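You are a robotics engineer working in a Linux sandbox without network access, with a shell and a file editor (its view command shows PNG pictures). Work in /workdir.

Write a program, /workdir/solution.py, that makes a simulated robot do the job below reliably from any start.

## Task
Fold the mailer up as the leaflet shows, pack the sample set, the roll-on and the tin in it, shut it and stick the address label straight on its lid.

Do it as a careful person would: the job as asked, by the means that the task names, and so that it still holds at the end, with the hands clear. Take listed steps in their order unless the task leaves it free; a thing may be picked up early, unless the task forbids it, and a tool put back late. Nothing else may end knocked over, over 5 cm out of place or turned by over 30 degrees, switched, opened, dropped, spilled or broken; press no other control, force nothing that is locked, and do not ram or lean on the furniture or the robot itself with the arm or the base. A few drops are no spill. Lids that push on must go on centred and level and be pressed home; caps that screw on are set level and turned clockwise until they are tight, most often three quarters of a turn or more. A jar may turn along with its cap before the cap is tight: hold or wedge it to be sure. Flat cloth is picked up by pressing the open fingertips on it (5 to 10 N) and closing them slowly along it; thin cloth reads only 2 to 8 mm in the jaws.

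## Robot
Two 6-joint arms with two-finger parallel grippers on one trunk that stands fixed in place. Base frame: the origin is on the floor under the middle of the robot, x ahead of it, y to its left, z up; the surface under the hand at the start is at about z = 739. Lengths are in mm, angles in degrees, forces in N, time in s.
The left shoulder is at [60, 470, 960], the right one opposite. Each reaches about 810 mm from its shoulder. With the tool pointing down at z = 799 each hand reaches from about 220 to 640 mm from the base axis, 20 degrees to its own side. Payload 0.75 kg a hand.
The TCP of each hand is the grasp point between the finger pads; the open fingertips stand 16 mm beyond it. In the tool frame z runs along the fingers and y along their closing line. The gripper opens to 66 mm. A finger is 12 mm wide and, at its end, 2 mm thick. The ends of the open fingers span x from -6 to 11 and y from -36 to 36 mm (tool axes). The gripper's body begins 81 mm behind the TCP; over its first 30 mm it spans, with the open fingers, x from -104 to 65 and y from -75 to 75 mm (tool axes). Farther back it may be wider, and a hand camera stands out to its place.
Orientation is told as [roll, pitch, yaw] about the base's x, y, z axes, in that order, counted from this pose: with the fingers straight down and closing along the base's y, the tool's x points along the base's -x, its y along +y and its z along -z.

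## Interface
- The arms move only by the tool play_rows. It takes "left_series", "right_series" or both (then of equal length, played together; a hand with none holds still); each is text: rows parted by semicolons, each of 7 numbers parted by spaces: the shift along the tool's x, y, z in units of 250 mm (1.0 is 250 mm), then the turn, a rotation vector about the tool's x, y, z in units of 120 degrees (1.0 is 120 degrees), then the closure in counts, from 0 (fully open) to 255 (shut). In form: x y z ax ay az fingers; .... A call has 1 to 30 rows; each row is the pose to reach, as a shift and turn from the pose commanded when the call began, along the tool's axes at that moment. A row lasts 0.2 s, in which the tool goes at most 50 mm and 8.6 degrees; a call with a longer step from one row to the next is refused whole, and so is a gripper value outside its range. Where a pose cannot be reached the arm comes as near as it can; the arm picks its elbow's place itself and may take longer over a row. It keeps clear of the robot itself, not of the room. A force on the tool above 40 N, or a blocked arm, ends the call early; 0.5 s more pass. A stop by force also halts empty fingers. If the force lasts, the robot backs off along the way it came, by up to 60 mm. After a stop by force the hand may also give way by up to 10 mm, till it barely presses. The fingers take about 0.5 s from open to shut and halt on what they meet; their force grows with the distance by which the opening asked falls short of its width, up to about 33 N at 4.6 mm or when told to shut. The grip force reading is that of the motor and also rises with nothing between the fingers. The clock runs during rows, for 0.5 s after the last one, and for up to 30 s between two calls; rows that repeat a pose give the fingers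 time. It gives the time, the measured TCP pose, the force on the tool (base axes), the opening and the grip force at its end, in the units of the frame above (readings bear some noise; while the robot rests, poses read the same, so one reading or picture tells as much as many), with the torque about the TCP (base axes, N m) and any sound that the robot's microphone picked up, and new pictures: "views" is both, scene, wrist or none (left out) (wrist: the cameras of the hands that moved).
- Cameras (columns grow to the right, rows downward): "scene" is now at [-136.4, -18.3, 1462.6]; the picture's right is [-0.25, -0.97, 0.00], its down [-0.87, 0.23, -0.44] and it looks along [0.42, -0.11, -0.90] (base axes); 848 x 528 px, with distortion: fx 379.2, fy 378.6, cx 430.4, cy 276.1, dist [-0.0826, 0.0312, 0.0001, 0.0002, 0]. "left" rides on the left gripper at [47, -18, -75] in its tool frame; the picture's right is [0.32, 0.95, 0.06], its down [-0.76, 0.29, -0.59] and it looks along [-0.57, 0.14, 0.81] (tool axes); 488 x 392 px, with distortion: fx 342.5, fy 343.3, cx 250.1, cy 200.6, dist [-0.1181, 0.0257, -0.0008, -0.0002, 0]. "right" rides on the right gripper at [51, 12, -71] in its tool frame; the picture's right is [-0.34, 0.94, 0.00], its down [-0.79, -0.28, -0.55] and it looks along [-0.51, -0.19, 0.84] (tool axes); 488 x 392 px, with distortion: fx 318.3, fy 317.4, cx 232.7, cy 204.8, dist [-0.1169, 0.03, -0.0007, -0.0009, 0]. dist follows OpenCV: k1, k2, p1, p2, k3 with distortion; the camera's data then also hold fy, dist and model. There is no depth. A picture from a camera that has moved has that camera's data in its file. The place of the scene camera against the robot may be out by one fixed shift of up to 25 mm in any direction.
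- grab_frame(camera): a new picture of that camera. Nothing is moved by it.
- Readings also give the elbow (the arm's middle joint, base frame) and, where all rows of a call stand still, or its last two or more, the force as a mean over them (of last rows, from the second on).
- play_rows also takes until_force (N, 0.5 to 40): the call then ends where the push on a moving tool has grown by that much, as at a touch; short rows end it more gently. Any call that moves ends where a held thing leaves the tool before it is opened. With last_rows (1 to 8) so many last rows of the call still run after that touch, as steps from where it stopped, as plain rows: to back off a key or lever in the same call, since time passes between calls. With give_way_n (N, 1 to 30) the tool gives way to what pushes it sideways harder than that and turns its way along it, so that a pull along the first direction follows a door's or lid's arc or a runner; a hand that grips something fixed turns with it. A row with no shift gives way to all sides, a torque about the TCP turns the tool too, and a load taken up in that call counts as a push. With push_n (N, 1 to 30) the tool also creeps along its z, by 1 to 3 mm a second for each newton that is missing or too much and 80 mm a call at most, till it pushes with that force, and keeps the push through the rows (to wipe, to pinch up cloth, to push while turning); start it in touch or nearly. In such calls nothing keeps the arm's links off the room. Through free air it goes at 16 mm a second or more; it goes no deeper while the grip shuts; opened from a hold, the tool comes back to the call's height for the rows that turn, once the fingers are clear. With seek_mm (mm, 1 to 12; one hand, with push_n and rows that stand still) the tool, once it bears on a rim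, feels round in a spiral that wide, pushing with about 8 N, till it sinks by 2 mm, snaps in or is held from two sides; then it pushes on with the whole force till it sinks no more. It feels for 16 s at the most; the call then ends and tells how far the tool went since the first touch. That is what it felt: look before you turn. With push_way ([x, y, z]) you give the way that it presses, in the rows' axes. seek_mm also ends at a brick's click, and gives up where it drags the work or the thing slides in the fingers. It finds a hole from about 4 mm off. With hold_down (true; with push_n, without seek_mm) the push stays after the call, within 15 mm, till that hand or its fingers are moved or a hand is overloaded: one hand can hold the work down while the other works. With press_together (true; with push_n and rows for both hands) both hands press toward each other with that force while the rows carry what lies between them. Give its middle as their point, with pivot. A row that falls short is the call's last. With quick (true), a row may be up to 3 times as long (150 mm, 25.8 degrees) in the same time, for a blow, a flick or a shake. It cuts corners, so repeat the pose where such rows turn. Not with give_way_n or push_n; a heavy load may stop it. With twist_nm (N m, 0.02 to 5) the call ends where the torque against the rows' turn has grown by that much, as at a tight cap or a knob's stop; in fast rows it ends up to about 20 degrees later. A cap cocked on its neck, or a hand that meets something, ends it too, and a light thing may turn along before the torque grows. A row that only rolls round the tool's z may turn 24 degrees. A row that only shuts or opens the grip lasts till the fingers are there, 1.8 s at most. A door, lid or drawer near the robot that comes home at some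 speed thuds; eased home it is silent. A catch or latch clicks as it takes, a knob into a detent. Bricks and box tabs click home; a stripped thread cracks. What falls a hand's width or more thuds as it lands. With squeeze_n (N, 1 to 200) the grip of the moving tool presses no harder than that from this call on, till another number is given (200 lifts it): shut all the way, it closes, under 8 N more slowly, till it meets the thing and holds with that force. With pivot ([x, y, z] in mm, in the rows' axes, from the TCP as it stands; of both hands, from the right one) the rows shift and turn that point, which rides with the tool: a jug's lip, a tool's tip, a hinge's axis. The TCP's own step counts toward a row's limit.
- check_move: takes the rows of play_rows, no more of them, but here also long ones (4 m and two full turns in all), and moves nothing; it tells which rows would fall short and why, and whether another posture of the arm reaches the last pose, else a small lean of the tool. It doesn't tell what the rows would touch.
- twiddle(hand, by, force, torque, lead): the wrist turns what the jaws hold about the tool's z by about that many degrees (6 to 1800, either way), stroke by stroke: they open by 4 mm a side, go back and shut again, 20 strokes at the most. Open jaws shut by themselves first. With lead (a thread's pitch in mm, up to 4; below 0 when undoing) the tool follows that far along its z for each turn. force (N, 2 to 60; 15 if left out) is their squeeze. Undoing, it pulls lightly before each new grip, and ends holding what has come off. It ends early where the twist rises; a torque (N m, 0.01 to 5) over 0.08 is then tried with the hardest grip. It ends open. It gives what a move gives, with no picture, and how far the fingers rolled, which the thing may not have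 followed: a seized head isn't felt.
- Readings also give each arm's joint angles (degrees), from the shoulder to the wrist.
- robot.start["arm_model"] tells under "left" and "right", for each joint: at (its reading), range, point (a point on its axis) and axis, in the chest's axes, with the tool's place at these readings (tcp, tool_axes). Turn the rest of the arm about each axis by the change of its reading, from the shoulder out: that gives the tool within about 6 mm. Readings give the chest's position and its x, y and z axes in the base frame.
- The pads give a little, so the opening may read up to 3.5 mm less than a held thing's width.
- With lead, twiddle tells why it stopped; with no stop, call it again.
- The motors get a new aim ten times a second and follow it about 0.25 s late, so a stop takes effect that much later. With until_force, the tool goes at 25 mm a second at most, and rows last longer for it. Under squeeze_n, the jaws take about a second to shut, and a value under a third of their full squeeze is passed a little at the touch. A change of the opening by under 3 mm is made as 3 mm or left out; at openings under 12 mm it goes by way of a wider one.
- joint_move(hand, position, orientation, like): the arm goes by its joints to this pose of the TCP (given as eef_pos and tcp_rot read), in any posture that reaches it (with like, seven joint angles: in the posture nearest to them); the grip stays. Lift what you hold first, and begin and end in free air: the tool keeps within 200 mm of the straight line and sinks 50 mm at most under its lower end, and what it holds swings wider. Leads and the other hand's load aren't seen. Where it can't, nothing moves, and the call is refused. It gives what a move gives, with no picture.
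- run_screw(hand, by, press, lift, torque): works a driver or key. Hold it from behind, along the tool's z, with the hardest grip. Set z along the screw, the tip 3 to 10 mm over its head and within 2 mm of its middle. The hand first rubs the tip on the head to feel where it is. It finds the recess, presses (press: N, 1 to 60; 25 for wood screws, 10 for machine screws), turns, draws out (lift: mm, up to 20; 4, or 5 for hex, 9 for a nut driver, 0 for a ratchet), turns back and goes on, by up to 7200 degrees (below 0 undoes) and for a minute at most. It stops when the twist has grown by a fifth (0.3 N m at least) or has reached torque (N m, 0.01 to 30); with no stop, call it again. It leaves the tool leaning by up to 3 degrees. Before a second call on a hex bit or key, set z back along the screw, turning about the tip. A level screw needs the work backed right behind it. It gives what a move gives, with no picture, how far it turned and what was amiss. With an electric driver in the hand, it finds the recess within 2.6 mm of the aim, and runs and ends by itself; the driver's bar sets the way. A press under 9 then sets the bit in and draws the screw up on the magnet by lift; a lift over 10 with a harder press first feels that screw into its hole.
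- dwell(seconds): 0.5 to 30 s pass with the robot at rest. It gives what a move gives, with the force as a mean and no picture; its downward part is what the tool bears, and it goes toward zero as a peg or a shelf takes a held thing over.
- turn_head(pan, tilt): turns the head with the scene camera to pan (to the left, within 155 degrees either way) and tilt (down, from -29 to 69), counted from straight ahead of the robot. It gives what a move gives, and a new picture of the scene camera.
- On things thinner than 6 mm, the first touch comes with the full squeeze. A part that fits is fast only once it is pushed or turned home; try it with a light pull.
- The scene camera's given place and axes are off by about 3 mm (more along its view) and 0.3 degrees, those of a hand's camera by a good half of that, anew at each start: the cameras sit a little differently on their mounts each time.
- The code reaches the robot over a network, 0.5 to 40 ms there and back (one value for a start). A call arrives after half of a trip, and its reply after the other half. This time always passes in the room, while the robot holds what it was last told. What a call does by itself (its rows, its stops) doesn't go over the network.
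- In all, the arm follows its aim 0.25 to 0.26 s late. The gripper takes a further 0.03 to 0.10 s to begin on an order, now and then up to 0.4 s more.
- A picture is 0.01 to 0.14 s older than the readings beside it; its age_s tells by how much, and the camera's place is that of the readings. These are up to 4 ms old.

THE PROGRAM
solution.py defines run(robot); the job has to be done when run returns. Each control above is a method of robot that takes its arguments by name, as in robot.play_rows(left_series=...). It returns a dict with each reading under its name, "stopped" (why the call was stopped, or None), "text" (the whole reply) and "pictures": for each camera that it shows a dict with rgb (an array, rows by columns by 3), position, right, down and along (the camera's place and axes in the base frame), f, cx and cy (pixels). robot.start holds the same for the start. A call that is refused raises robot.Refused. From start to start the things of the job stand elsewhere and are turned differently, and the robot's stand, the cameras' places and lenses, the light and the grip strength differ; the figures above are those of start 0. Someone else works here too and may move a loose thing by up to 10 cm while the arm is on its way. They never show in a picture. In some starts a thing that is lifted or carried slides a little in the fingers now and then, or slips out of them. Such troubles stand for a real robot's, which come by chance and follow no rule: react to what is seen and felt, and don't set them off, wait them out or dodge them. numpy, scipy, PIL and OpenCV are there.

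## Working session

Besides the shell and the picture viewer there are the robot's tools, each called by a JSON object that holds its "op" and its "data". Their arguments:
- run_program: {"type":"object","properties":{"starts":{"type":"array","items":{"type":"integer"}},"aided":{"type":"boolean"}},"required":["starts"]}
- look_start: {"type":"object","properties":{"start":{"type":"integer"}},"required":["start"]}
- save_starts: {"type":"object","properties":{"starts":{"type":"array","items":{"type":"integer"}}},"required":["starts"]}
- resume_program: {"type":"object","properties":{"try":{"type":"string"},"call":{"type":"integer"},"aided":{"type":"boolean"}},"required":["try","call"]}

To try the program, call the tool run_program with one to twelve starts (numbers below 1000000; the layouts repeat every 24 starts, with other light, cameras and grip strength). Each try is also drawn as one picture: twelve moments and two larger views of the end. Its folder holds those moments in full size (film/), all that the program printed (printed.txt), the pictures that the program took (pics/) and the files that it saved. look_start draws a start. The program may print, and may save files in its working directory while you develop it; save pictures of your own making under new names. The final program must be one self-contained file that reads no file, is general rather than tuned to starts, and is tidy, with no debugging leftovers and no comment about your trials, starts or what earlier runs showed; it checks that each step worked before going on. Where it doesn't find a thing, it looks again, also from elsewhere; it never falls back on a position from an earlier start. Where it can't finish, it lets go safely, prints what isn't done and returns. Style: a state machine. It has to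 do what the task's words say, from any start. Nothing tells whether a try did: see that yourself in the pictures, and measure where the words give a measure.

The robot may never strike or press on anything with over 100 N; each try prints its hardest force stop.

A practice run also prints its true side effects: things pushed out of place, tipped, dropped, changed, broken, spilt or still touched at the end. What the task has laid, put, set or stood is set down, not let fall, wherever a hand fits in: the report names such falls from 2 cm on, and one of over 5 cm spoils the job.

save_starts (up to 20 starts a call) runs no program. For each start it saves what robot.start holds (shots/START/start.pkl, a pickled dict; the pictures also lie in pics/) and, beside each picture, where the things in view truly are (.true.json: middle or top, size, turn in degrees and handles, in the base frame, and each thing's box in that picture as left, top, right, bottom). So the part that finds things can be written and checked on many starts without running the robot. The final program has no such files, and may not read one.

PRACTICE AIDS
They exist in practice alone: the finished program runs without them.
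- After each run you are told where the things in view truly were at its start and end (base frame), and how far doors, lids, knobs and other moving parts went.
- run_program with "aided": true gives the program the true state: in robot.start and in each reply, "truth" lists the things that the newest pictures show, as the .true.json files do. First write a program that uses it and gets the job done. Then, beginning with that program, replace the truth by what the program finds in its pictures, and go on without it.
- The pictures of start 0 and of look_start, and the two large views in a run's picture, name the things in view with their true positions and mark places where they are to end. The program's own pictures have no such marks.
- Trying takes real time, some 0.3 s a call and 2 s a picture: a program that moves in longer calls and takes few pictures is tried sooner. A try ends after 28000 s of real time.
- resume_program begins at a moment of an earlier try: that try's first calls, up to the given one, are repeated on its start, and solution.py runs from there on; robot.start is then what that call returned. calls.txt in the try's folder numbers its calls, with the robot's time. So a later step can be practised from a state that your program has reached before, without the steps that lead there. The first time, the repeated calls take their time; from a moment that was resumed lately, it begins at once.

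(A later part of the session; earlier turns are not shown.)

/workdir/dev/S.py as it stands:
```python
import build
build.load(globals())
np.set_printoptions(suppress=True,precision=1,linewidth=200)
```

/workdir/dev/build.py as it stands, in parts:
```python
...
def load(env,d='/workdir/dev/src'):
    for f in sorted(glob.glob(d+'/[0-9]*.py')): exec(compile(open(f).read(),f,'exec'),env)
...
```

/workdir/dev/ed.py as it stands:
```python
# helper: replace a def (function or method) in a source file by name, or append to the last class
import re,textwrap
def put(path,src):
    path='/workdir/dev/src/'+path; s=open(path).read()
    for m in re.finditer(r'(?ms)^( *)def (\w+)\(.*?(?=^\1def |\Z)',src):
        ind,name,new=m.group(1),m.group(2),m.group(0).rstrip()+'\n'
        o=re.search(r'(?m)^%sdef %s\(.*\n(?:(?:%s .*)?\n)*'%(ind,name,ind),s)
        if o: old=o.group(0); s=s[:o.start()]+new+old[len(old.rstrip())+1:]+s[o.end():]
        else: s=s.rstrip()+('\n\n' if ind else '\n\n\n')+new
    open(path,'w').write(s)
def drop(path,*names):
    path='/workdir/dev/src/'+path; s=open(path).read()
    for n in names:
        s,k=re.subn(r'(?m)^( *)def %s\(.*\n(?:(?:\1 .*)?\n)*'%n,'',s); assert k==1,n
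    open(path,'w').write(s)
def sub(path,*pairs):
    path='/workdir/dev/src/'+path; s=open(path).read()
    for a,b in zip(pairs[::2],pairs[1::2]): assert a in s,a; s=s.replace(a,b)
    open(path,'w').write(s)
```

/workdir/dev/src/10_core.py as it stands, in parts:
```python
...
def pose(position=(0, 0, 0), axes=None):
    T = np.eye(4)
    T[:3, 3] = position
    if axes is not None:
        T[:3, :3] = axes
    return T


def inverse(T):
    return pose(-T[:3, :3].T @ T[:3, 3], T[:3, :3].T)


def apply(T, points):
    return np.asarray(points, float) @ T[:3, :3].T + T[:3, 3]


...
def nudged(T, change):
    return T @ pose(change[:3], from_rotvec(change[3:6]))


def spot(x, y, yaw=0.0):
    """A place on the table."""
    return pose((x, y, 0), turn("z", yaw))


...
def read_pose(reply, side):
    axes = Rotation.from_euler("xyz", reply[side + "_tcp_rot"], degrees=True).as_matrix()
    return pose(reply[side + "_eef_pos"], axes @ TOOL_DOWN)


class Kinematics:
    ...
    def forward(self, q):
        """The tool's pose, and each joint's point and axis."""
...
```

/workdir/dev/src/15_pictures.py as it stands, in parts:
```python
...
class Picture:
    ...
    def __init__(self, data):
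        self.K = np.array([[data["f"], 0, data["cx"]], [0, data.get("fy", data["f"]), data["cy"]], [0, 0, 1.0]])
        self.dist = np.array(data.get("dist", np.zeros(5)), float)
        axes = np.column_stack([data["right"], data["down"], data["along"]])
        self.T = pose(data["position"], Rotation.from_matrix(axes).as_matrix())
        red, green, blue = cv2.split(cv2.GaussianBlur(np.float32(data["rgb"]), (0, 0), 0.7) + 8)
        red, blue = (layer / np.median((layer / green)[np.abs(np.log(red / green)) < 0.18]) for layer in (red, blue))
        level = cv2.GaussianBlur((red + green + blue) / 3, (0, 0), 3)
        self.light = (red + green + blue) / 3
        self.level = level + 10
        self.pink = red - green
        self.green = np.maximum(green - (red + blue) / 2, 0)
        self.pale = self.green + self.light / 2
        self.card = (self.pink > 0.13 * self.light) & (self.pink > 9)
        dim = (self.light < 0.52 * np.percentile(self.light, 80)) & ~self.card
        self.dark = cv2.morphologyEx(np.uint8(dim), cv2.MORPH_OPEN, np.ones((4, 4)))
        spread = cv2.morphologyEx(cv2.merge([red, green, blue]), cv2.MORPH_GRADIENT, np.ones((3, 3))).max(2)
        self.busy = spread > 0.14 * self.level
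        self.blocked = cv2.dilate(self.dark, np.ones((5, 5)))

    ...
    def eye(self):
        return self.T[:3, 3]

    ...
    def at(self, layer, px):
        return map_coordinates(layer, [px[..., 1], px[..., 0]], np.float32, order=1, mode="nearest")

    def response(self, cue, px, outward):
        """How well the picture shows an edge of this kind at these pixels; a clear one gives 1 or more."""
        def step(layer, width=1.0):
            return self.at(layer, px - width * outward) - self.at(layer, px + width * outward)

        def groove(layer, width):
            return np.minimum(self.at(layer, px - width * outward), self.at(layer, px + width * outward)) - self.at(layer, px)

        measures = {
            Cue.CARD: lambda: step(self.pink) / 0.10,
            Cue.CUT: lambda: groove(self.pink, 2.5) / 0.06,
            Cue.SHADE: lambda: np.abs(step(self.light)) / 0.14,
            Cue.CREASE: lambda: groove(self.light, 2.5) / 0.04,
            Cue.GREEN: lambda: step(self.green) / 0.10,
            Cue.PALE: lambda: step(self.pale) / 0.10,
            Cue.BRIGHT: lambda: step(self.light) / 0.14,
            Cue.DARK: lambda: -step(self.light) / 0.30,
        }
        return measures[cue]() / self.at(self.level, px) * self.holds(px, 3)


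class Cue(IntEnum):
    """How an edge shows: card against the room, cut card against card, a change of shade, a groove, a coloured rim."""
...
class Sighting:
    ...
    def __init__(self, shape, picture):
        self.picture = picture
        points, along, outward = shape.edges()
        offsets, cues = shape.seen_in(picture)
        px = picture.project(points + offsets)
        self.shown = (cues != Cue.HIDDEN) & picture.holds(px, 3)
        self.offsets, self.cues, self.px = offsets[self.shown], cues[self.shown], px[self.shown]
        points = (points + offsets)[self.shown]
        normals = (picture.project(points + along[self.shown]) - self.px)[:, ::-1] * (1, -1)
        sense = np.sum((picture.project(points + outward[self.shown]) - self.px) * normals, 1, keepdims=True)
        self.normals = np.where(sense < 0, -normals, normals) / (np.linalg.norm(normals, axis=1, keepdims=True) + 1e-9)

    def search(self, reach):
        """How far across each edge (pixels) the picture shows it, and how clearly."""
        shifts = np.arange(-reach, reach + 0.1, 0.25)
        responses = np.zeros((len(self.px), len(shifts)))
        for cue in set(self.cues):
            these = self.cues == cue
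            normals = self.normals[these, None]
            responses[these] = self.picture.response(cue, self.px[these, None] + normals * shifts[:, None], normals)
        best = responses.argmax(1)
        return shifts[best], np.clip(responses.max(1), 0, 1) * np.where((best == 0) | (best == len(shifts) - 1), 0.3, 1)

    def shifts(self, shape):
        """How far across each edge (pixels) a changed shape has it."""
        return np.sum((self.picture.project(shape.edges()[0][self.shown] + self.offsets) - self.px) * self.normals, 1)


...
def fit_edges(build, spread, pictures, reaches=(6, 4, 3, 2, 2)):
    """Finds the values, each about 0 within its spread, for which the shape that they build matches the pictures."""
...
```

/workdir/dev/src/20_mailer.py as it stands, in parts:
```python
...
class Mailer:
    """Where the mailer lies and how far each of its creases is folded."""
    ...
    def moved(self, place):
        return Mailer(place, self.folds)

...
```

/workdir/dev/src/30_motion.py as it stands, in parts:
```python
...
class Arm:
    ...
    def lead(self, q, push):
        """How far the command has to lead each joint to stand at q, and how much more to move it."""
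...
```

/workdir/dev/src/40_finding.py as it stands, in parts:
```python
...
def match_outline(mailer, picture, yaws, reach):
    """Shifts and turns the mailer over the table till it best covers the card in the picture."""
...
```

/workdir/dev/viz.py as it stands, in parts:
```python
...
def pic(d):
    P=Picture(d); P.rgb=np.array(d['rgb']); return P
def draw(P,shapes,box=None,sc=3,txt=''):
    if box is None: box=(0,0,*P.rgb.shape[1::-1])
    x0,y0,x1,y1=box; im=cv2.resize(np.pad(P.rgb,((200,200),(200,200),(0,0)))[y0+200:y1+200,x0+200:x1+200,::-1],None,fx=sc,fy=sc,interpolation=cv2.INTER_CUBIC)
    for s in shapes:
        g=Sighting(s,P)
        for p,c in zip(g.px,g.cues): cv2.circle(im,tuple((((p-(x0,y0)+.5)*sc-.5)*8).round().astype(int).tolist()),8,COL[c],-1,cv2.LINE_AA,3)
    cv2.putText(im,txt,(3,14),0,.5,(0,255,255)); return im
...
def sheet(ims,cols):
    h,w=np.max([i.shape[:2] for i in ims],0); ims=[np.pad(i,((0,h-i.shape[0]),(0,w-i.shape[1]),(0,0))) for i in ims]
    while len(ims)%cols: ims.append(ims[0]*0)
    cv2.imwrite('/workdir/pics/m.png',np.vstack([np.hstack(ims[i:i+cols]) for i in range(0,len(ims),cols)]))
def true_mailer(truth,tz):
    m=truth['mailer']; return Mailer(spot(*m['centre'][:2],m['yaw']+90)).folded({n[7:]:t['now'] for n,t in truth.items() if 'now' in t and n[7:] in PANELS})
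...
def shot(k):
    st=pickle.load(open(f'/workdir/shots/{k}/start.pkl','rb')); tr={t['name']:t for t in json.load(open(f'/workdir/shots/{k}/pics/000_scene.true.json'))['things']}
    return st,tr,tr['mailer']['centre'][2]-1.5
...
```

{"op": "run_program", "data": {"starts": [0,7,9], "aided": true}}

```text
start 0: the program ran to its end; ended at 116 s after 98 calls; force stops 0; side effects: none; picture: runs/052_start0/film.png
truly, at the start (base frame, mm): mailer middle [309.0, -64.0, 741.0], turned -104.0 degrees; sample set middle [464.0, 198.0, 747.0], turned 57.0 degrees; mailer inside top [313.0, -65.0, 742.0], turned -104.0 degrees; roll-on middle [317.0, 266.0, 748.0], turned -45.0 degrees; tin middle [563.0, 298.0, 747.0], turned 45.0 degrees; address label middle [395.0, -345.0, 815.0], turned -109.0 degrees; mailer left inner wall middle [359.0, 141.0, 741.0], turned to 0.0 degrees (shut 90.0, open 0.0); mailer left wall top middle [350.0, 104.0, 741.0], turned to 0.0 degrees (shut 90.0, open 0.0); mailer back wall middle [401.0, -86.0, 741.0], turned to -0.0 degrees (shut 90.0, open 0.0); mailer right back ear middle [370.0, -204.0, 741.0], turned to 0.0 degrees (shut 90.0, open 0.0); mailer right outer wall middle [277.0, -194.0, 741.0], turned to -0.0 degrees (shut 90.0, open 0.0); mailer left outer wall middle [341.0, 66.0, 741.0], turned to -0.0 degrees (shut 90.0, open 0.0); mailer right wall top middle [268.0, -232.0, 741.0], turned to 0.0 degrees (shut 90.0, open 0.0); mailer front wall middle [217.0, -41.0, 741.0], turned to 0.0 degrees (shut 90.0, open 0.0); mailer lid middle [491.0, -108.0, 741.0], turned to -0.0 degrees (shut 90.0, open 0.0); mailer left back ear middle [428.0, 32.0, 741.0], turned to 0.0 degrees (shut 90.0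, open 0.0)
truly, at the end (base frame, mm): mailer middle [309.0, -64.0, 741.0], turned -104.0 degrees; sample set middle [464.0, 198.0, 747.0], turned 57.0 degrees; mailer inside top [313.0, -65.0, 742.0], turned -104.0 degrees; roll-on middle [317.0, 266.0, 748.0], turned -45.0 degrees; tin middle [563.0, 298.0, 747.0], turned 45.0 degrees; address label middle [395.0, -345.0, 814.0], turned -109.0 degrees; label feeder middle [436.0, -359.0, 777.0], turned -109.0 degrees; mailer right inner wall middle [258.0, -269.0, 741.0], turned to 0.0 degrees (shut 90.0, open 0.0); mailer right wall top middle [268.0, -232.0, 741.0], turned to 0.0 degrees (shut 90.0, open 0.0); mailer right back ear middle [370.0, -204.0, 741.0], turned to 0.0 degrees (shut 90.0, open 0.0); mailer right outer wall middle [277.0, -194.0, 741.0], turned to -0.0 degrees (shut 90.0, open 0.0); mailer right lid wing middle [464.0, -219.0, 741.0], turned to 0.0 degrees (shut 90.0, open 0.0); mailer left inner wall middle [359.0, 141.0, 741.0], turned to 0.0 degrees (shut 90.0, open 0.0); mailer right front ear middle [189.0, -159.0, 741.0], turned to -0.0 degrees (shut 90.0, open 0.0); mailer leaflet middle [727.0, 19.0, 872.0], turned -90.0 degrees; mailer left wall top middle [350.0, 104.0, 741.0], turned to 0.0 degrees (shut 90.0, open 0.0)
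truly, parts that move: mailer left inner wall turns from 90 (shut) to 0 (open) degrees: 0 at the start, 0 to 0 on the way, 0 at the end; mailer left wall top turns from 90 (shut) to 0 (open) degrees: 0 at the start, 0 to 0 on the way, 0 at the end; mailer back wall turns from 90 (shut) to 0 (open) degrees: -0 at the start, -0 to -0 on the way, -0 at the end; mailer right back ear turns from 90 (shut) to 0 (open) degrees: 0 at the start, 0 to 0 on the way, 0 at the end; mailer right outer wall turns from 90 (shut) to 0 (open) degrees: -0 at the start, -0 to -0 on the way, -0 at the end; mailer left outer wall turns from 90 (shut) to 0 (open) degrees: -0 at the start, -0 to -0 on the way, -0 at the end; mailer right wall top turns from 90 (shut) to 0 (open) degrees: 0 at the start, 0 to 0 on the way, 0 at the end; mailer front wall turns from 90 (shut) to 0 (open) degrees: 0 at the start, 0 to 0 on the way, 0 at the end

start 7: the program ran to its end; ended at 103 s after 82 calls; force stops 0; side effects: none; picture: runs/052_start7/film.png
truly, at the start (base frame, mm): mailer middle [302.0, -187.0, 735.0], turned -69.0 degrees; sample set middle [472.0, 148.0, 741.0], turned 94.0 degrees; mailer inside top [306.0, -185.0, 736.0], turned -69.0 degrees; roll-on middle [600.0, 120.0, 741.0], turned 126.0 degrees; tin middle [365.0, 51.0, 741.0], turned -89.0 degrees; address label middle [470.0, -496.0, 808.0], turned -65.0 degrees; mailer right outer wall middle [349.0, -312.0, 735.0], turned to -0.0 degrees (shut 90.0, open 0.0); mailer left inner wall middle [228.0, 11.0, 735.0], turned to 0.0 degrees (shut 90.0, open 0.0); mailer right back ear middle [432.0, -267.0, 735.0], turned to 0.0 degrees (shut 90.0, open 0.0); mailer left wall top middle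 [241.0, -25.0, 735.0], turned to 0.0 degrees (shut 90.0, open 0.0); mailer back wall middle [391.0, -153.0, 735.0], turned to -0.0 degrees (shut 90.0, open 0.0); mailer right wall top middle [363.0, -348.0, 735.0], turned to 0.0 degrees (shut 90.0, open 0.0); mailer left back ear middle [346.0, -40.0, 735.0], turned to 0.0 degrees (shut 90.0, open 0.0); mailer right front ear middle [258.0, -333.0, 735.0], turned to -0.0 degrees (shut 90.0, open 0.0); mailer left outer wall middle [255.0, -61.0, 735.0], turned to -0.0 degrees (shut 90.0, open 0.0); mailer front wall middle [214.0, -220.0, 735.0], turned to 0.0 degrees (shut 90.0, open 0.0)
truly, at the end (base frame, mm): mailer middle [302.0, -187.0, 735.0], turned -69.0 degrees; sample set middle [472.0, 148.0, 741.0], turned 94.0 degrees; mailer inside top [306.0, -185.0, 736.0], turned -69.0 degrees; roll-on middle [600.0, 120.0, 741.0], turned 126.0 degrees; tin middle [365.0, 51.0, 741.0], turned -89.0 degrees; address label middle [470.0, -496.0, 808.0], turned -65.0 degrees; mailer left back ear middle [346.0, -40.0, 735.0], turned to 0.0 degrees (shut 90.0, open 0.0); mailer left lid wing middle [438.0, -14.0, 735.0], turned to 0.0 degrees (shut 90.0, open 0.0); mailer left inner wall middle [228.0, 11.0, 735.0], turned to 0.0 degrees (shut 90.0, open 0.0); mailer left wall top middle [241.0, -25.0, 735.0], turned to 0.0 degrees (shut 90.0, open 0.0); mailer right wall top middle [363.0, -348.0, 735.0], turned to 0.0 degrees (shut 90.0, open 0.0); mailer right outer wall middle [349.0, -312.0, 735.0], turned to -0.0 degrees (shut 90.0, open 0.0); mailer left outer wall middle [255.0, -61.0, 735.0], turned to -0.0 degrees (shut 90.0, open 0.0); mailer right inner wall middle [377.0, -384.0, 735.0], turned to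 0.0 degrees (shut 90.0, open 0.0); mailer right front ear middle [258.0, -333.0, 735.0], turned to -0.0 degrees (shut 90.0, open 0.0); mailer right back ear middle [432.0, -267.0, 735.0], turned to 0.0 degrees (shut 90.0, open 0.0)
truly, parts that move: mailer right outer wall turns from 90 (shut) to 0 (open) degrees: -0 at the start, -0 to -0 on the way, -0 at the end; mailer left inner wall turns from 90 (shut) to 0 (open) degrees: 0 at the start, 0 to 0 on the way, 0 at the end; mailer right back ear turns from 90 (shut) to 0 (open) degrees: 0 at the start, 0 to 0 on the way, 0 at the end; mailer left wall top turns from 90 (shut) to 0 (open) degrees: 0 at the start, 0 to 0 on the way, 0 at the end; mailer back wall turns from 90 (shut) to 0 (open) degrees: -0 at the start, -0 to -0 on the way, -0 at the end; mailer right wall top turns from 90 (shut) to 0 (open) degrees: 0 at the start, 0 to 0 on the way, 0 at the end; mailer left back ear turns from 90 (shut) to 0 (open) degrees: 0 at the start, 0 to 0 on the way, 0 at the end; mailer right front ear turns from 90 (shut) to 0 (open) degrees: -0 at the start, -0 to -0 on the way, -0 at the end

start 9: the program ran to its end; ended at 104 s after 82 calls; force stops 0; side effects: none; picture: runs/052_start9/film.png
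truly, at the start (base frame, mm): mailer middle [262.0, -52.0, 732.0], turned -126.0 degrees; sample set middle [572.0, 109.0, 739.0], turned 55.0 degrees; mailer inside top [265.0, -54.0, 734.0], turned -126.0 degrees; roll-on middle [447.0, 184.0, 739.0], turned -39.0 degrees; tin middle [259.0, 183.0, 739.0], turned 109.0 degrees; address label middle [542.0, -378.0, 806.0], turned -79.0 degrees; mailer back wall middle [339.0, -108.0, 732.0], turned to -0.0 degrees (shut 90.0, open 0.0); mailer left inner wall middle [387.0, 119.0, 732.0], turned to 0.0 degrees (shut 90.0, open 0.0); mailer lid middle [413.0, -163.0, 732.0], turned to -0.0 degrees (shut 90.0, open 0.0); mailer right back ear middle [266.0, -205.0, 732.0], turned to 0.0 degrees (shut 90.0, open 0.0); mailer left wall top middle [364.0, 88.0, 732.0], turned to 0.0 degrees (shut 90.0, open 0.0); mailer left back ear middle [409.0, -9.0, 732.0], turned to 0.0 degrees (shut 90.0, open 0.0); mailer right lid wing middle [346.0, -254.0, 732.0], turned to 0.0 degrees (shut 90.0, open 0.0); mailer left outer wall middle [341.0, 56.0, 732.0], turned to -0.0 degrees (shut 90.0, open 0.0); mailer right outer wall middle [183.0, -160.0, 732.0], turned to -0.0 degrees (shut 90.0, open 0.0); mailer left front ear middle [259.0, 101.0, 732.0], turned to -0.0 degrees (shut 90.0, open 0.0)
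truly, at the end (base frame, mm): mailer middle [262.0, -52.0, 732.0], turned -126.0 degrees; sample set middle [572.0, 109.0, 739.0], turned 55.0 degrees; mailer inside top [265.0, -54.0, 734.0], turned -126.0 degrees; roll-on middle [447.0, 184.0, 739.0], turned -39.0 degrees; tin middle [259.0, 183.0, 739.0], turned 109.0 degrees; address label middle [542.0, -378.0, 806.0], turned -79.0 degrees; mailer left front ear middle [259.0, 101.0, 732.0], turned to -0.0 degrees (shut 90.0, open 0.0); mailer left wall top middle [364.0, 88.0, 732.0], turned to 0.0 degrees (shut 90.0, open 0.0); mailer left inner wall middle [387.0, 119.0, 732.0], turned to 0.0 degrees (shut 90.0, open 0.0); mailer left outer wall middle [341.0, 56.0, 732.0], turned to -0.0 degrees (shut 90.0, open 0.0); mailer right lid wing middle [346.0, -254.0, 732.0], turned to 0.0 degrees (shut 90.0, open 0.0); mailer front wall middle [186.0, 4.0, 732.0], turned to 0.0 degrees (shut 90.0, open 0.0); mailer right back ear middle [266.0, -205.0, 732.0], turned to 0.0 degrees (shut 90.0, open 0.0); mailer lid middle [413.0, -163.0, 732.0], turned to -0.0 degrees (shut 90.0, open 0.0); mailer tuck flap middle [486.0, -215.0, 732.0], turned to -0.0 degrees (shut 90.0, open 0.0); mailer left back ear middle [409.0, -9.0, 732.0], turned to 0.0 degrees (shut 90.0, open 0.0)
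truly, parts that move: mailer back wall turns from 90 (shut) to 0 (open) degrees: -0 at the start, -0 to -0 on the way, -0 at the end; mailer left inner wall turns from 90 (shut) to 0 (open) degrees: 0 at the start, 0 to 0 on the way, 0 at the end; mailer lid turns from 90 (shut) to 0 (open) degrees: -0 at the start, -0 to -0 on the way, -0 at the end; mailer right back ear turns from 90 (shut) to 0 (open) degrees: 0 at the start, 0 to 0 on the way, 0 at the end; mailer left wall top turns from 90 (shut) to 0 (open) degrees: 0 at the start, 0 to 0 on the way, 0 at the end; mailer left back ear turns from 90 (shut) to 0 (open) degrees: 0 at the start, 0 to 0 on the way, 0 at the end; mailer right lid wing turns from 90 (shut) to 0 (open) degrees: 0 at the start, 0 to 0 on the way, 0 at the end; mailer left outer wall turns from 90 (shut) to 0 (open) degrees: -0 at the start, -0 to -0 on the way, -0 at the end
```

```bash
cd /workdir/runs; cat 051*/out.txt; grep -h "real\|arm\|stop\|refus" 052*/out.txt 053*/out.txt; df -h /workdir | tail -1
```

```text
left 0 20 the left arm has no posture for [434. -14. 245.]
left 135 10 the left arm has no posture for [408.  41. 116.]
real 97.85567283630371 Mon Jan  4 18:13:18 2027
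left 0 20 the left arm has no posture for [384. -99. 245.]
left 0 0 the left arm has no posture for [350. -52. 142.]
left 45 15 the left arm has no posture for [293. -71. 116.]
left 90 0 the left arm has no posture for [361. -72. 116.]
left 135 10 the left arm has no posture for [327. -80. 116.]
left 180 0 the left arm has no posture for [308. -76. 116.]
roll-on the left arm has no posture for [600. 120.  86.]
real 86.1626763343811 Mon Jan  4 18:13:19 2027
left 0 20 the left arm has no posture for [389. -48. 245.]
left 0 0 the left arm has no posture for [388. -34. 142.]
left -45 15 the left arm has no posture for [426. -68. 122.]
left 90 0 the left arm has no posture for [411. -36. 116.]
left 135 10 the left arm has no posture for [396.  20. 116.]
right 0 28 the move was stopped: right hand out of reach, approached as far as the arm can
right 0 52 the move was stopped: right hand out of reach, approached as far as the arm can
right 135 10 the right arm has no posture for [ 243. -159.  116.]
sample set the left arm has no posture for [572. 109.  86.]
real 87.128897190094 Mon Jan  4 18:13:19 2027
/dev/vda        252G  3.0G   79G   4% /cat: '051*/out.txt': No such file or directory
grep: 053*/out.txt: No such file or directory
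```

```bash
cd /workdir/dev; cat > t13.py <<'E'
from viz import *
def fit_camera(M,P,spread,reaches):
    C=P.T.copy(); f=fit_edges(lambda x:M.moved(C@inverse(nudged(C,x))@M.place),spread,[P],reaches); P.T=nudged(C,f.values); return f
out={}; ims=[]
for k in (0,7,9):
    st,tr,tz=shot(k); fs=sorted(glob.glob(f'../runs/052_start{k}/k_*.pkl')); D=[pickle.load(open(f,'rb')) for f in fs]
    P=pic(D[0]['pic']); P.T=pose((0,0,-739))@P.T; M=match_outline(Mailer(spot(320,0)),P,range(-60,61,4),320); C=P.T.copy()
    f=fit_edges(lambda x:M.moved(C@inverse(nudged(C,x))@M.place@spot(0,0,x[6])),[20,20,20,.25,.25,.25,4],[P],(8,6,4,3,2,2)); M=M.moved(M.place@spot(0,0,f.values[6])); SC=nudged(C,f.values)
    R=[]
    for d in D[1:]:
        if d['cam']=='scene': break
        h=d['cam']; P=pic(d['pic']); G=P.T.copy(); P.T=pose((0,0,-739))@G
        m=match_outline(M,P,range(-8,9,4),48); P.T=M.place@inverse(m.place)@P.T
        fit_camera(M,P,[20,20,20,4,4,4],(20,14,10,6)); f=fit_camera(M,P,[20,20,20,4,4,4],(5,4,3))
        R.append(dict(h=h,G=G,C=P.T,info=f.information,sup=f.support,**d['arms'][h]))
        if k==0 and len(ims)<12: ims.append(draw(P,[M],None,.9,'%.2f'%f.support))
    print(k,' '.join('%.2f'%r['sup'] for r in R)); out[k]=(M.place,SC,R)
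pickle.dump(out,open('cal1.pkl','wb')); sheet(ims,4)
E
python3 t13.py
```

```text
0 0.53 0.62 0.73 0.79 0.77 0.67 0.62 0.56 0.46 0.49 0.52 0.46 0.60 0.75 0.51 0.62 0.58 0.65 0.71 0.70 0.60 0.61 0.59 0.63 0.48 0.48 0.56 0.52 0.47 0.56 0.64 0.52
7 0.73 0.77 0.73 0.78 0.64 0.56 0.61 0.59 0.62 0.65 0.55 0.69 0.55 0.69 0.76 0.89 0.79 0.73 0.71 0.58 0.53 0.60 0.62 0.60 0.20 0.74 0.75 0.64
9 0.55 0.66 0.75 0.60 0.58 0.59 0.46 0.49 0.39 0.55 0.58 0.46 0.75 0.74 0.78 0.68 0.69 0.67 0.77 0.58 0.44 0.54 0.34 0.47 0.57 0.53
```

View /workdir/pics/m.png

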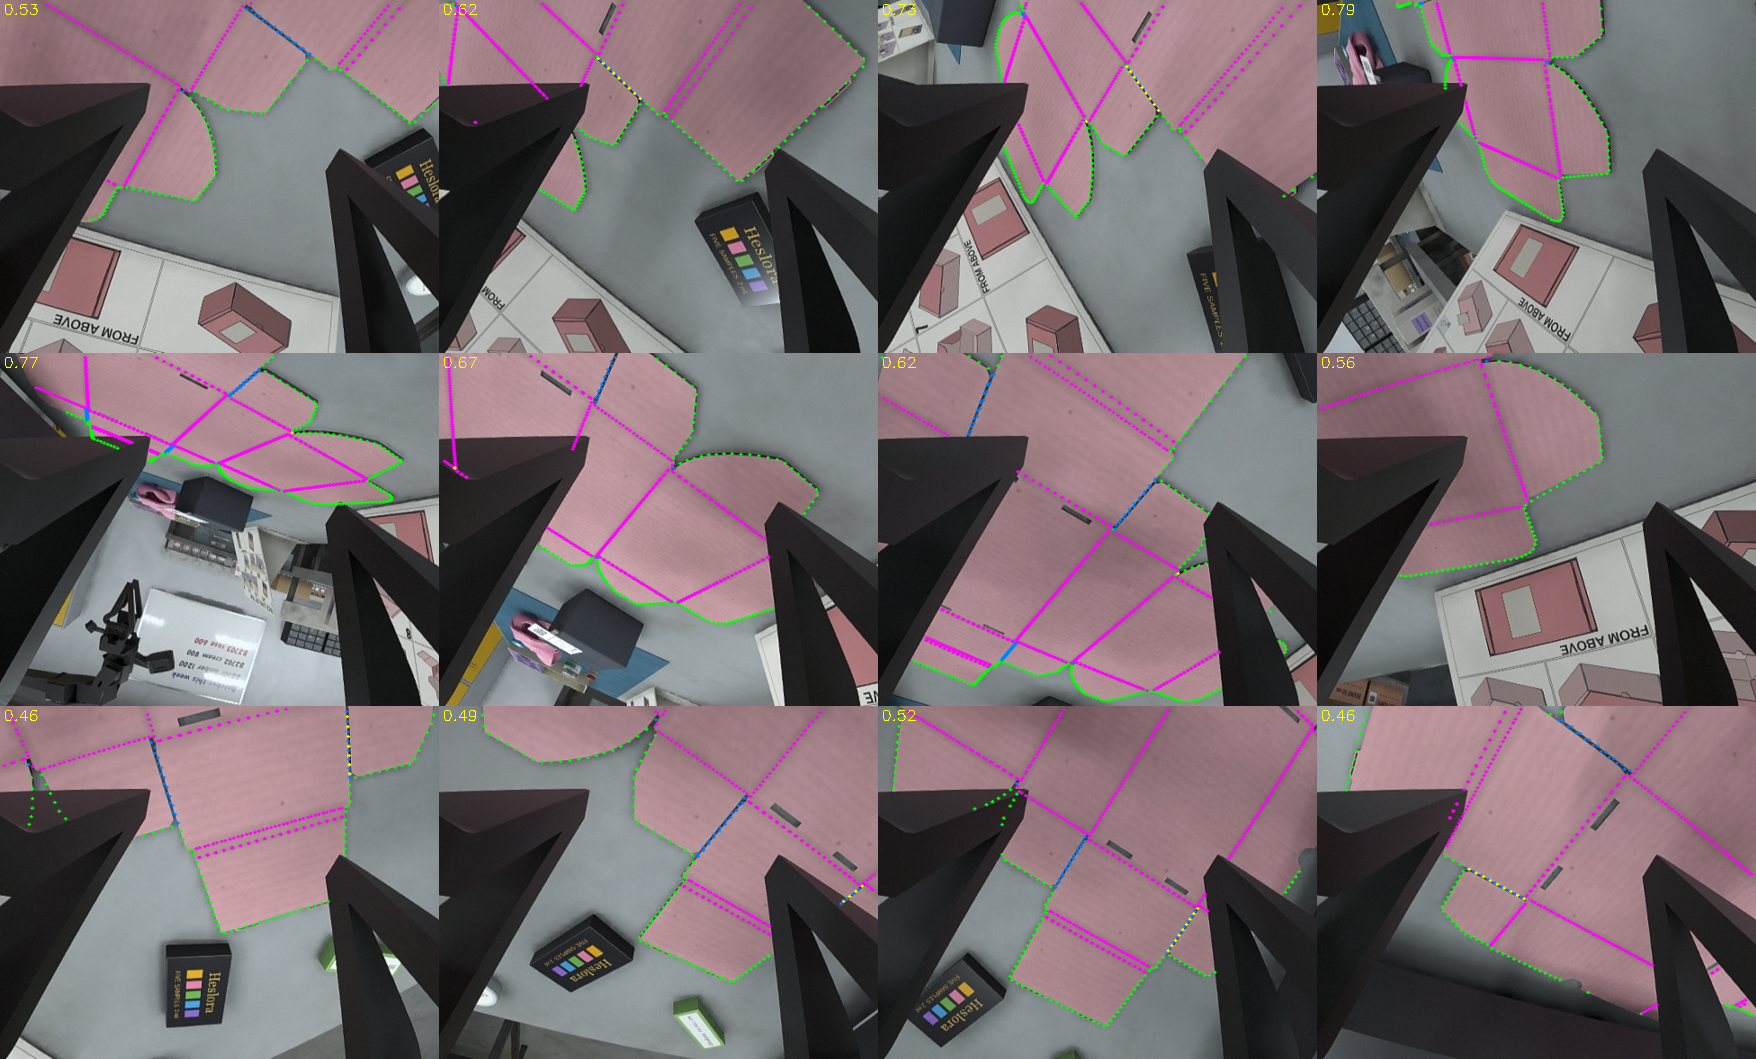

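```bash
cd /workdir/dev; python3 - <<'E'
from ed import *
sub('15_pictures.py','''        self.normals = np.where(sense < 0, -normals, normals) / (np.linalg.norm(normals, axis=1, keepdims=True) + 1e-9)
''','''        length = np.linalg.norm(normals, axis=1, keepdims=True) + 1e-9
        self.normals = np.where(sense < 0, -normals, normals) / length
        self.widths = np.where(np.isin(self.cues, (Cue.CREASE, Cue.CUT))[:, None], np.maximum(1, 1.4 * np.abs(sense) / length), 1)
''','self.px[these, None] + normals * shifts[:, None], normals)','self.px[these, None] + normals * shifts[:, None], normals * self.widths[these, None])',
'''            return np.minimum(self.at(layer, px - width * outward), self.at(layer, px + width * outward)) - self.at(layer, px)
''','''            near_bank, near, far, far_bank = (self.at(layer, px + shift * outward) for shift in (-2.5, -0.4, 0.4, 2.5))
            return np.minimum(near_bank, far_bank) - (near + far) / 2
''','def groove(layer, width):','def groove(layer):','groove(self.pink, 2.5)','groove(self.pink)','groove(self.light, 2.5)','groove(self.light)',
'''        def step(layer, width=1.0):
            return self.at(layer, px - width * outward) - self.at(layer, px + width * outward)''','''        def step(layer):
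            return self.at(layer, px - outward) - self.at(layer, px + outward)''','(self.pink > 9)','(self.pink > 13)')
E
python3 t13.py; cat > t14.py <<'E'
from viz import *
import sys
out=pickle.load(open('cal1.pkl','rb'))
for k,(B,SC,R) in out.items():
  st,tr,tz=shot(k); TM=true_mailer(tr,tz)
  for h in SIDES:
    arm=Arm(st,h); K=arm.joints; mount=inverse(arm.reading)@pic(st['pictures'][h]).T
    S_=[r for r in R if r['h']==h and r['sup']>.3]
    for r in S_:
        r['q']=K.solve(r['G']@inverse(mount),r['q'])[0]; cov=np.linalg.inv(r['info']+np.eye(6)*1e-4)*2+np.diag([.3,.3,.3,.1,.1,.1])**2; r['W']=np.linalg.cholesky(np.linalg.inv(cov)).T
        ld,fr=arm.lead(r['q'],np.zeros(3)); r['ld']=ld; r['st']=np.clip((K.solve(r['command'],r['q'])[0]-r['q']-ld)/fr*2,-1,1)
        now,P_,A=K.forward(r['q']); g=np.cross(A,apply(now,[-15,0,-110])-P_)[:,2]/1000; r['gs']=np.tanh(g/vec(1,.01,.01,.01,.01,.003))
    o='%d %-5s'%(k,h)
    for mode in ((0,0,0),(1,0,0),(0,1,0),(0,0,1),(1,1,1)):
        def tool(x,r): return nudged(pose((350,0,0)),x[6:12])@pose((-350,0,-739))@K.forward(r['q']+x[:6]+mode[0]*x[18:24]*r['st']+mode[1]*x[24:30]*r['gs']+mode[2]*x[30:36]*r['ld'])[0]
        def res(x,r): D=inverse(r['C'])@tool(x,r)@nudged(mount,x[12:18]); return np.r_[D[:3,3],np.degrees(cv2.Rodrigues(D[:3,:3])[0].ravel())]
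        sp=np.r_[[2]*6,15,15,15,.15,.15,.3,1.5,1.5,2,.2,.2,.2,[.3]*12,[.3]*6]
        x=np.zeros(36)
        for it in range(3):
            r0=np.array([res(x,r) for r in S_]); J=np.array([[(res(x+.01*e,r)-a)/.01 for e in np.eye(36)] for r,a in zip(S_,r0)]).transpose(0,2,1)
            def solve(idx):
                w=np.ones(len(idx))
                for _ in range(4):
                    A=np.vstack([S_[i]['W']@J[i]*a for i,a in zip(idx,w)]+[np.diag(1/sp)]); b=np.concatenate([-S_[i]['W']@r0[i]*a for i,a in zip(idx,w)]+[-x/sp]); d=np.linalg.lstsq(A,b,rcond=None)[0]
                    w=np.array([1/np.sqrt(1+np.sum((S_[i]['W']@(r0[i]+J[i]@d))**2)/20) for i in idx])
                return d
            if it==2:
                tipc=apply(inverse(mount),(0,0,16)); E=[r0[i]+J[i]@solve([j for j in range(len(S_)) if j!=i]) for i in range(len(S_))]
                e=np.array([np.linalg.norm(a[:3]+np.cross(np.radians(a[3:]),tipc)) for a in E]); chi=np.median([np.sum((r['W']@a)**2) for r,a in zip(S_,E)])
            x=x+solve(range(len(S_)))
        o+=' | %.1f %.1f c%.0f'%(np.median(e),np.percentile(e,85),chi)
        if mode==(0,0,0): x0=x
    np.set_printoptions(precision=2); print(o,'\n   off',x0[:6],'base',x0[6:9]-(B[:3,3]-TM.place[:3,3])+(0,0,tz-739),'mnt',x0[12:15],'\n   st',x[18:24],'gs',x[24:30],'ld',x[30:])
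E
python3 t14.py
```

```text
0 0.71 0.74 0.81 0.85 0.78 0.83 0.69 0.75 0.55 0.60 0.70 0.65 0.70 0.78 0.69 0.74 0.79 0.73 0.76 0.76 0.27 0.69 0.74 0.80 0.69 0.64 0.75 0.62 0.67 0.67 0.68 0.71
7 0.77 0.81 0.79 0.80 0.71 0.65 0.75 0.74 0.68 0.70 0.70 0.76 0.72 0.78 0.84 0.91 0.78 0.83 0.80 0.84 0.67 0.73 0.73 0.72 0.24 0.77 0.75 0.84
9 0.66 0.73 0.81 0.62 0.67 0.71 0.56 0.65 0.57 0.65 0.63 0.70 0.79 0.85 0.84 0.74 0.77 0.74 0.83 0.68 0.57 0.72 0.59 0.66 0.68 0.67
0 left  | 2.5 3.2 c47 | 2.5 4.0 c39 | 2.5 3.3 c43 | 2.5 3.3 c44 | 2.8 3.9 c37 
   off [-0.06  0.45 -0.33  0.67  0.48  0.5 ] base [1.94 1.8  4.55] mnt [ 1.66  1.09 -0.41] 
   st [-0.13 -0.04 -0.06 -0.37  0.07 -0.21] gs [ 0.   -0.03  0.02 -0.08 -0.05 -0.11] ld [ 0.    0.22 -0.21 -0.03  0.01  0.  ]
0 right | 2.8 3.8 c45 | 2.7 3.5 c31 | 2.8 3.6 c48 | 2.7 3.8 c47 | 2.5 3.6 c29 
   off [ 0.12 -0.35  0.38 -1.49  1.82 -1.54] base [ 4.25  1.98 -0.32] mnt [ 0.88 -2.   -1.1 ] 
   st [-0.06 -0.19 -0.18 -0.26  0.06 -0.12] gs [ 0.    0.02 -0.01 -0.06 -0.09 -0.13] ld [ 0.   -0.27 -0.36 -0.04 -0.26  0.  ]
7 left  | 1.2 1.6 c4 | 1.3 1.8 c5 | 1.2 1.6 c4 | 1.2 1.6 c4 | 1.3 1.7 c5 
   off [ 0.37 -0.06  0.15 -0.62 -2.22  0.2 ] base [-5.6   0.51  0.85] mnt [ 1.73 -1.32  0.57] 
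   st [-0.01  0.01 -0.   -0.06 -0.02 -0.02] gs [-0.   -0.   -0.    0.    0.04 -0.04] ld [ 0.    0.07  0.07  0.03 -0.02  0.  ]
7 right | 0.7 1.3 c2 | 0.8 1.2 c3 | 0.7 1.3 c2 | 0.7 1.3 c2 | 0.8 1.3 c2 
   off [-0.29 -0.34 -0.01  0.93  2.62  1.72] base [ 6.35 -0.72 -0.51] mnt [ 1.87 -2.36 -1.85] 
   st [-0.   -0.04 -0.01 -0.03 -0.02 -0.04] gs [ 0.    0.01 -0.   -0.03  0.02 -0.04] ld [-0.   -0.15  0.15 -0.13 -0.04  0.  ]
9 left  | 0.9 1.5 c3 | 1.3 1.6 c3 | 1.0 1.4 c3 | 1.0 1.4 c3 | 1.3 1.4 c3 
   off [ 0.54 -0.13  0.15 -0.48  0.36 -0.22] base [ 4.61  1.68 -0.62] mnt [-0.59  0.25 -3.2 ] 
   st [ 0.   -0.01 -0.02  0.01  0.03 -0.01] gs [-0.   -0.    0.    0.03 -0.06 -0.03] ld [-0.    0.15 -0.08 -0.02 -0.04  0.  ]
9 right | 0.8 1.1 c2 | 0.8 1.2 c2 | 0.8 1.2 c2 | 0.8 1.2 c2 | 0.7 1.2 c2 
   off [-0.01 -0.23  0.45 -0.72 -2.37  1.59] base [-8.43  1.48 -1.06] mnt [ 0.56 -0.75  1.19] 
   st [-0.   -0.01 -0.01 -0.03 -0.01 -0.04] gs [ 0.    0.01 -0.01  0.02  0.   -0.05] ld [-0.   -0.04 -0.07  0.    0.05  0.  ]
```

```bash
cd /workdir/dev; cat > t15.py <<'E'
from viz import *
for k in (0,7,9):
    st,tr,tz=shot(k); fs=sorted(glob.glob(f'../runs/052_start{k}/k_*.pkl'))[1:7]
    for f in fs:
        d=pickle.load(open(f,'rb')); h=d['cam']; mount=inverse(read_pose(st,h))@pic(st['pictures'][h]).T
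        print(k,d['pic'].get('age_s'),'%.2f %.2f'%gap(pic(d['pic']).T@inverse(mount),d['arms'][h]['reading']),end=' | ')
    print()
E
python3 t15.py; sed -n 4,12p ../runs/052_start0/calls.txt | cut -c1-100
```

```text
0 0.129 0.51 0.14 | 0 0.112 0.54 0.07 | 0 0.121 0.70 0.04 | 0 0.131 0.60 0.04 | 0 0.108 0.28 0.09 | 0 0.108 0.75 0.08 | 
7 0.029 0.46 0.05 | 7 0.033 0.93 0.21 | 7 0.024 0.29 0.12 | 7 0.047 0.72 0.13 | 7 0.016 0.49 0.14 | 7 0.043 0.79 0.16 | 
9 0.034 0.22 0.07 | 9 0.03 0.28 0.08 | 9 0.025 0.25 0.25 | 9 0.019 0.32 0.17 | 9 0.024 0.60 0.22 | 9 0.02 0.67 0.21 | 
4 4.4 s grab_frame
5 7.6 s play_rows
6 7.6 s grab_frame
7 9.1 s play_rows
8 9.2 s grab_frame
9 10.5 s play_rows
10 10.5 s grab_frame
11 12.4 s play_rows
12 12.4 s grab_frame
```

```bash
cd /workdir/runs; for r in 035 037 038 039 044 046 047; do echo "== $r"; tail -n +2 ${r}_start0/exp.py; done; grep -v '^  ' 046_start0/out.txt | cut -c1-170
```

```text
== 035
S=looker(rig,H,['right outer wall','right wall top','right inner wall']); E=looker(rig,H,['right front ear','right back ear','front wall'])
H.fold_ear('right','back'); O(); E()
H.twist_ear('right'); O(); E()
H.drag('left',pose((400,100,0))); O()
rig.split=3; rig.after=S
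H.raise_side('right'); O()
rig.split=2
H.roll_side('right'); S()
== 037
S=looker(rig,H,['right outer wall','right wall top','right inner wall','front wall'])
a=rig.arms['right']; l=rig.arms['left']
rig.move('right',Way(a.pose),Way(a.pose),squeeze_n=12); S()
for i in range(2): rig.move('right',Way(a.pose).pushing((0,0,-30)),speed=40); S()
rig.move('right',Way(a.pose).pushing((0,0,-8)),squeeze_n=200); rig.wait(1); S(); print(apply(inverse(H.mailer.place)@a.pose,(0,0,16)))
rig.move('right',Way(a.pose).pushing((0,0,-8)),squeeze_n=12); S()
rig.move('right',Way(a.pose).pushing((0,0,-30)),speed=40); S()
rig.move('right',Way(a.pose).pushing((0,0,-8)),squeeze_n=8); S()
w=l.aim.raised(0); H.leave('left',w.opened(30),w.opened(40).withdrawn(90)); O(); S()
w=H.tip((-80,80,58),attitude(90,25,120))
H.prepare('left',w); rig.move('left',w.raised(80),w,w.shifted((14,0,0))); S(); rig.move('left',w.shifted((14,0,0)).pushing((4,0,0))); S(); H.leave('left',w,w.raised(80)); O(); S()
w=H.tip((20,-98,80),attitude(-140,68,93))
H.prepare('left',w)
rig.move('left',w.withdrawn(200).raised(40),w.withdrawn(60).raised(15),w.raised(5)); S()
for F in (0,4,8,12,18): rig.move('left',w.pushing((0,0,-F))); S()
O()
== 038
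S=looker(rig,H,['right outer wall','right wall top','right inner wall','front wall','back wall'])
a=rig.arms['right']; l=rig.arms['left']
w=H.tip((-28,-94,50),attitude(180)@turn('y',-12))
rig.move('right',w,w.opened(30),w.opened(30).raised(5),squeeze_n=200); S(); rig.wait(2); O(); S()
w=H.tip((-28,-94,50),attitude(180)@turn('y',-12))
rig.move('right',w.opened(30),w,w); S(); rig.move('right',w.pushing((0,0,-8))); O()
H.drag('right',pose((400,-50,0))); O(); S()
S=looker(rig,H,['left back ear','left front ear','front wall','back wall'],('left',))
H.fold_ear('left','back'); O(); S()
H.twist_ear('left'); O(); S()
== 039
S=looker(rig,H,['left outer wall','left wall top','left inner wall'],('left',))
a=rig.arms['right']; l=rig.arms['left']
a.command=pose((4,5,15))@a.command
rig.move('right',Way(a.pose).raised(-4).pushing((0,0,-8)))
w=l.aim
try: rig.move('left',w.shifted((30,0,0)),until_force=.5)
except Trouble as e: print(e)
print(l.reading[:3,3]); rig.wait(1); print(l.reading[:3,3])
rig.move('left',w.raised(20),w)
H.raise_side('left'); O(); S()
H.roll_side('left'); S()
rig.move('left',Way(l.pose).pushing((0,0,-8)),squeeze_n=12); S()
for i in range(2): rig.move('left',Way(l.pose).pushing((0,0,-22)),speed=40); S()
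rig.move('left',Way(l.pose,30),squeeze_n=200); S()
H.leave('left',l.aim.raised(60)); O()
== 044
S=looker(rig,H,['right outer wall','right wall top','right inner wall'],('right',))
a=rig.arms['right']; l=rig.arms['left']
Z=lambda a:print(' tip',iv(apply(inverse(H.mailer.place)@a.pose,(0,0,16))),end='')
f=lambda u,z,o,r=-12:H.tip((u,-99.8,z),attitude(180)@turn('y',r),o,1)
rig.move('right',f(-28,60,16),f(-33,40,26),f(-33,12,36),speed=50); S(); Z(a)
rig.move('right',f(-33,13,20),f(-33,15,9),speed=15); S(); Z(a)
rig.move('right',f(-33,15,9).opened(0),squeeze_n=4); S(); Z(a); O()
w=H.tip((20,-96,78),attitude(-140,68,93))
H.prepare('left',w)
rig.move('left',w.withdrawn(200).raised(40),w.withdrawn(60).raised(15),w.raised(5)); S()
for F in (0,4,8,12,18): rig.move('left',w.pushing((0,0,-F))); S(); Z(l)
H.eyes.snap('left')
rig.wait(6); S(); O()
rig.move('right',Way(a.pose,24),squeeze_n=200); S()
H.leave('right',a.aim.raised(100))
H.leave('left',w.raised(8),w.withdrawn(60).raised(15),w.withdrawn(200).raised(40)); O()
for i in range(3): rig.wait(20); O()
== 046
S=looker(rig,H,['right outer wall','right wall top','right inner wall'],('right',))
a=rig.arms['right']; l=rig.arms['left']
Z=lambda a:print(' tip',iv(apply(inverse(H.mailer.place)@a.pose,(0,0,16))),end='')
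H.hold_down('left',(-18,55),attitude(180),18); O()
f=lambda u,z,o,r=-12:H.tip((u,-99.8,z),attitude(180)@turn('y',r),o,1)
rig.move('right',f(-33,17,10),f(-33,30,10),speed=40,squeeze_n=16); S(); Z(a)
rig.move('right',Way(a.pose)); S(); Z(a)
for F in (30,30): rig.move('right',Way(a.pose).pushing((0,0,-F)),speed=40); S(); Z(a)
rig.move('right',Way(a.pose,10),f(-33,55,10),speed=40); S(); Z(a)
rig.move('right',Way(a.pose)); S(); Z(a)
for F in (30,30): rig.move('right',Way(a.pose).pushing((0,0,-F)),speed=40); S(); Z(a)
rig.move('right',Way(a.pose),Way(a.pose,24),squeeze_n=200); S()
H.leave('right',a.aim.raised(90)); O()
H.hold_wall_top('right'); S(); Z(a); H.let_up('left'); O(); H.twist_wing('left'); O(); H.hold_wall_top('left'); Z(l); H.let_up('right'); O(); H.eyes.snap('left'); H.twist_wing('right'); O(); H.twist_tuck('right'); O()
rig.split=3; rig.after=looker(rig,H,['lid','tuck flap'],('left','scene')); H.shut_lid('right'); rig.split=0; H.let_up('left'); O(); rig.wait(10); O()
== 047
a=rig.arms['right']; l=rig.arms['left']
Z=lambda a:print(' tip',iv(apply(inverse(H.mailer.place)@a.pose,(0,0,16))),end='')
w=Way(l.pose); rig.move('left',w.pushing((0,0,-6)),w.shifted((-34,39,0)).pushing((-2,2,-6)),speed=40); O()
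H.hold_wall_top('right'); Z(a); H.let_up('left'); O(); H.twist_wing('left'); O(); H.hold_wall_top('left'); Z(l); H.let_up('right'); O(); H.eyes.snap('left'); H.twist_wing('right'); O(); H.twist_tuck('right'); O()
rig.split=3; rig.after=looker(rig,H,['lid','tuck flap'],('left','scene')); H.shut_lid('right'); rig.split=0; H.let_up('left'); O(); rig.wait(10); O()

282 452s prepare:52 (394 -39 1 y0.0 t1) fw:87 bw:87 lid:-1 low:90 lwt:84 liw:96 lfe:90 lbe:90 llw:-4 row:90 rwt:71 riw:109 rfe:90 rbe:90 rlw:1 q 41,8,99,-1,73,-140
283 456s touch_down:65  [L lag -1,1,-2 F -2,5,8 o0]
284 456s touch_down:67 (394 -39 0 y0.0 t0) [L lag 0,0,0 F 4,-4,21 o0]
286 458s <module>:8 llw:-1 rwt:69 riw:110 [R lag -3,0,-2 F 2,3,-5 o11] -> 90 69 110 tip -37,-95,28
288 459s <module>:9 rwt:70 [R lag 0,0,0 F 8,6,0 o8] -> 90 70 110 tip -37,-95,28
290 460s <module>:10 fw:89 bw:89 rwt:81 riw:100 {'heard': 'click, click'} [R lag 0,0,-7 F 5,6,22 o9] -> 90 81 100 tip -37,-95,21
292 461s <module>:10  [R lag -1,0,-6 F 4,5,23 o9] -> 90 81 100 tip -37,-95,16
294 463s <module>:11 rwt:78 riw:101 [R lag 0,0,-1 F 0,0,-4 o10] -> 90 78 101 tip -33,-95,54
296 463s <module>:12 rwt:79 riw:102 [R lag 0,0,0 F -5,-4,0 o9] -> 90 79 102 tip -33,-95,55
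298 464s <module>:13  [R lag 0,0,-7 F 4,5,22 o10] -> 90 79 102 tip -33,-95,48
300 465s <module>:13  [R lag -1,0,-9 F 5,9,21 o10] -> 90 79 102 tip -34,-95,39
302 466s <module>:14 rwt:78 riw:101 [R lag 0,1,2 F 1,0,-2 o24] -> 90 78 101
304 468s leave:56  [R lag 2,-1,-3 F 5,2,0 o24]
306 470s prepare:52  q 10,-5,121,-140,-65,83
307 473s touch_down:65 riw:102 [R lag 0,-1,-1 F 0,0,9 o30]
308 474s touch_down:67  [R lag 0,0,0 F 0,0,20 o30] -> 90 78 102 tip -30,-90,78
310 477s leave:56  [L lag 2,1,1 F 5,-4,1 o0]Traceback (most recent call last):
S.Trouble: the left arm has no posture for [418.   9. 158.]
```

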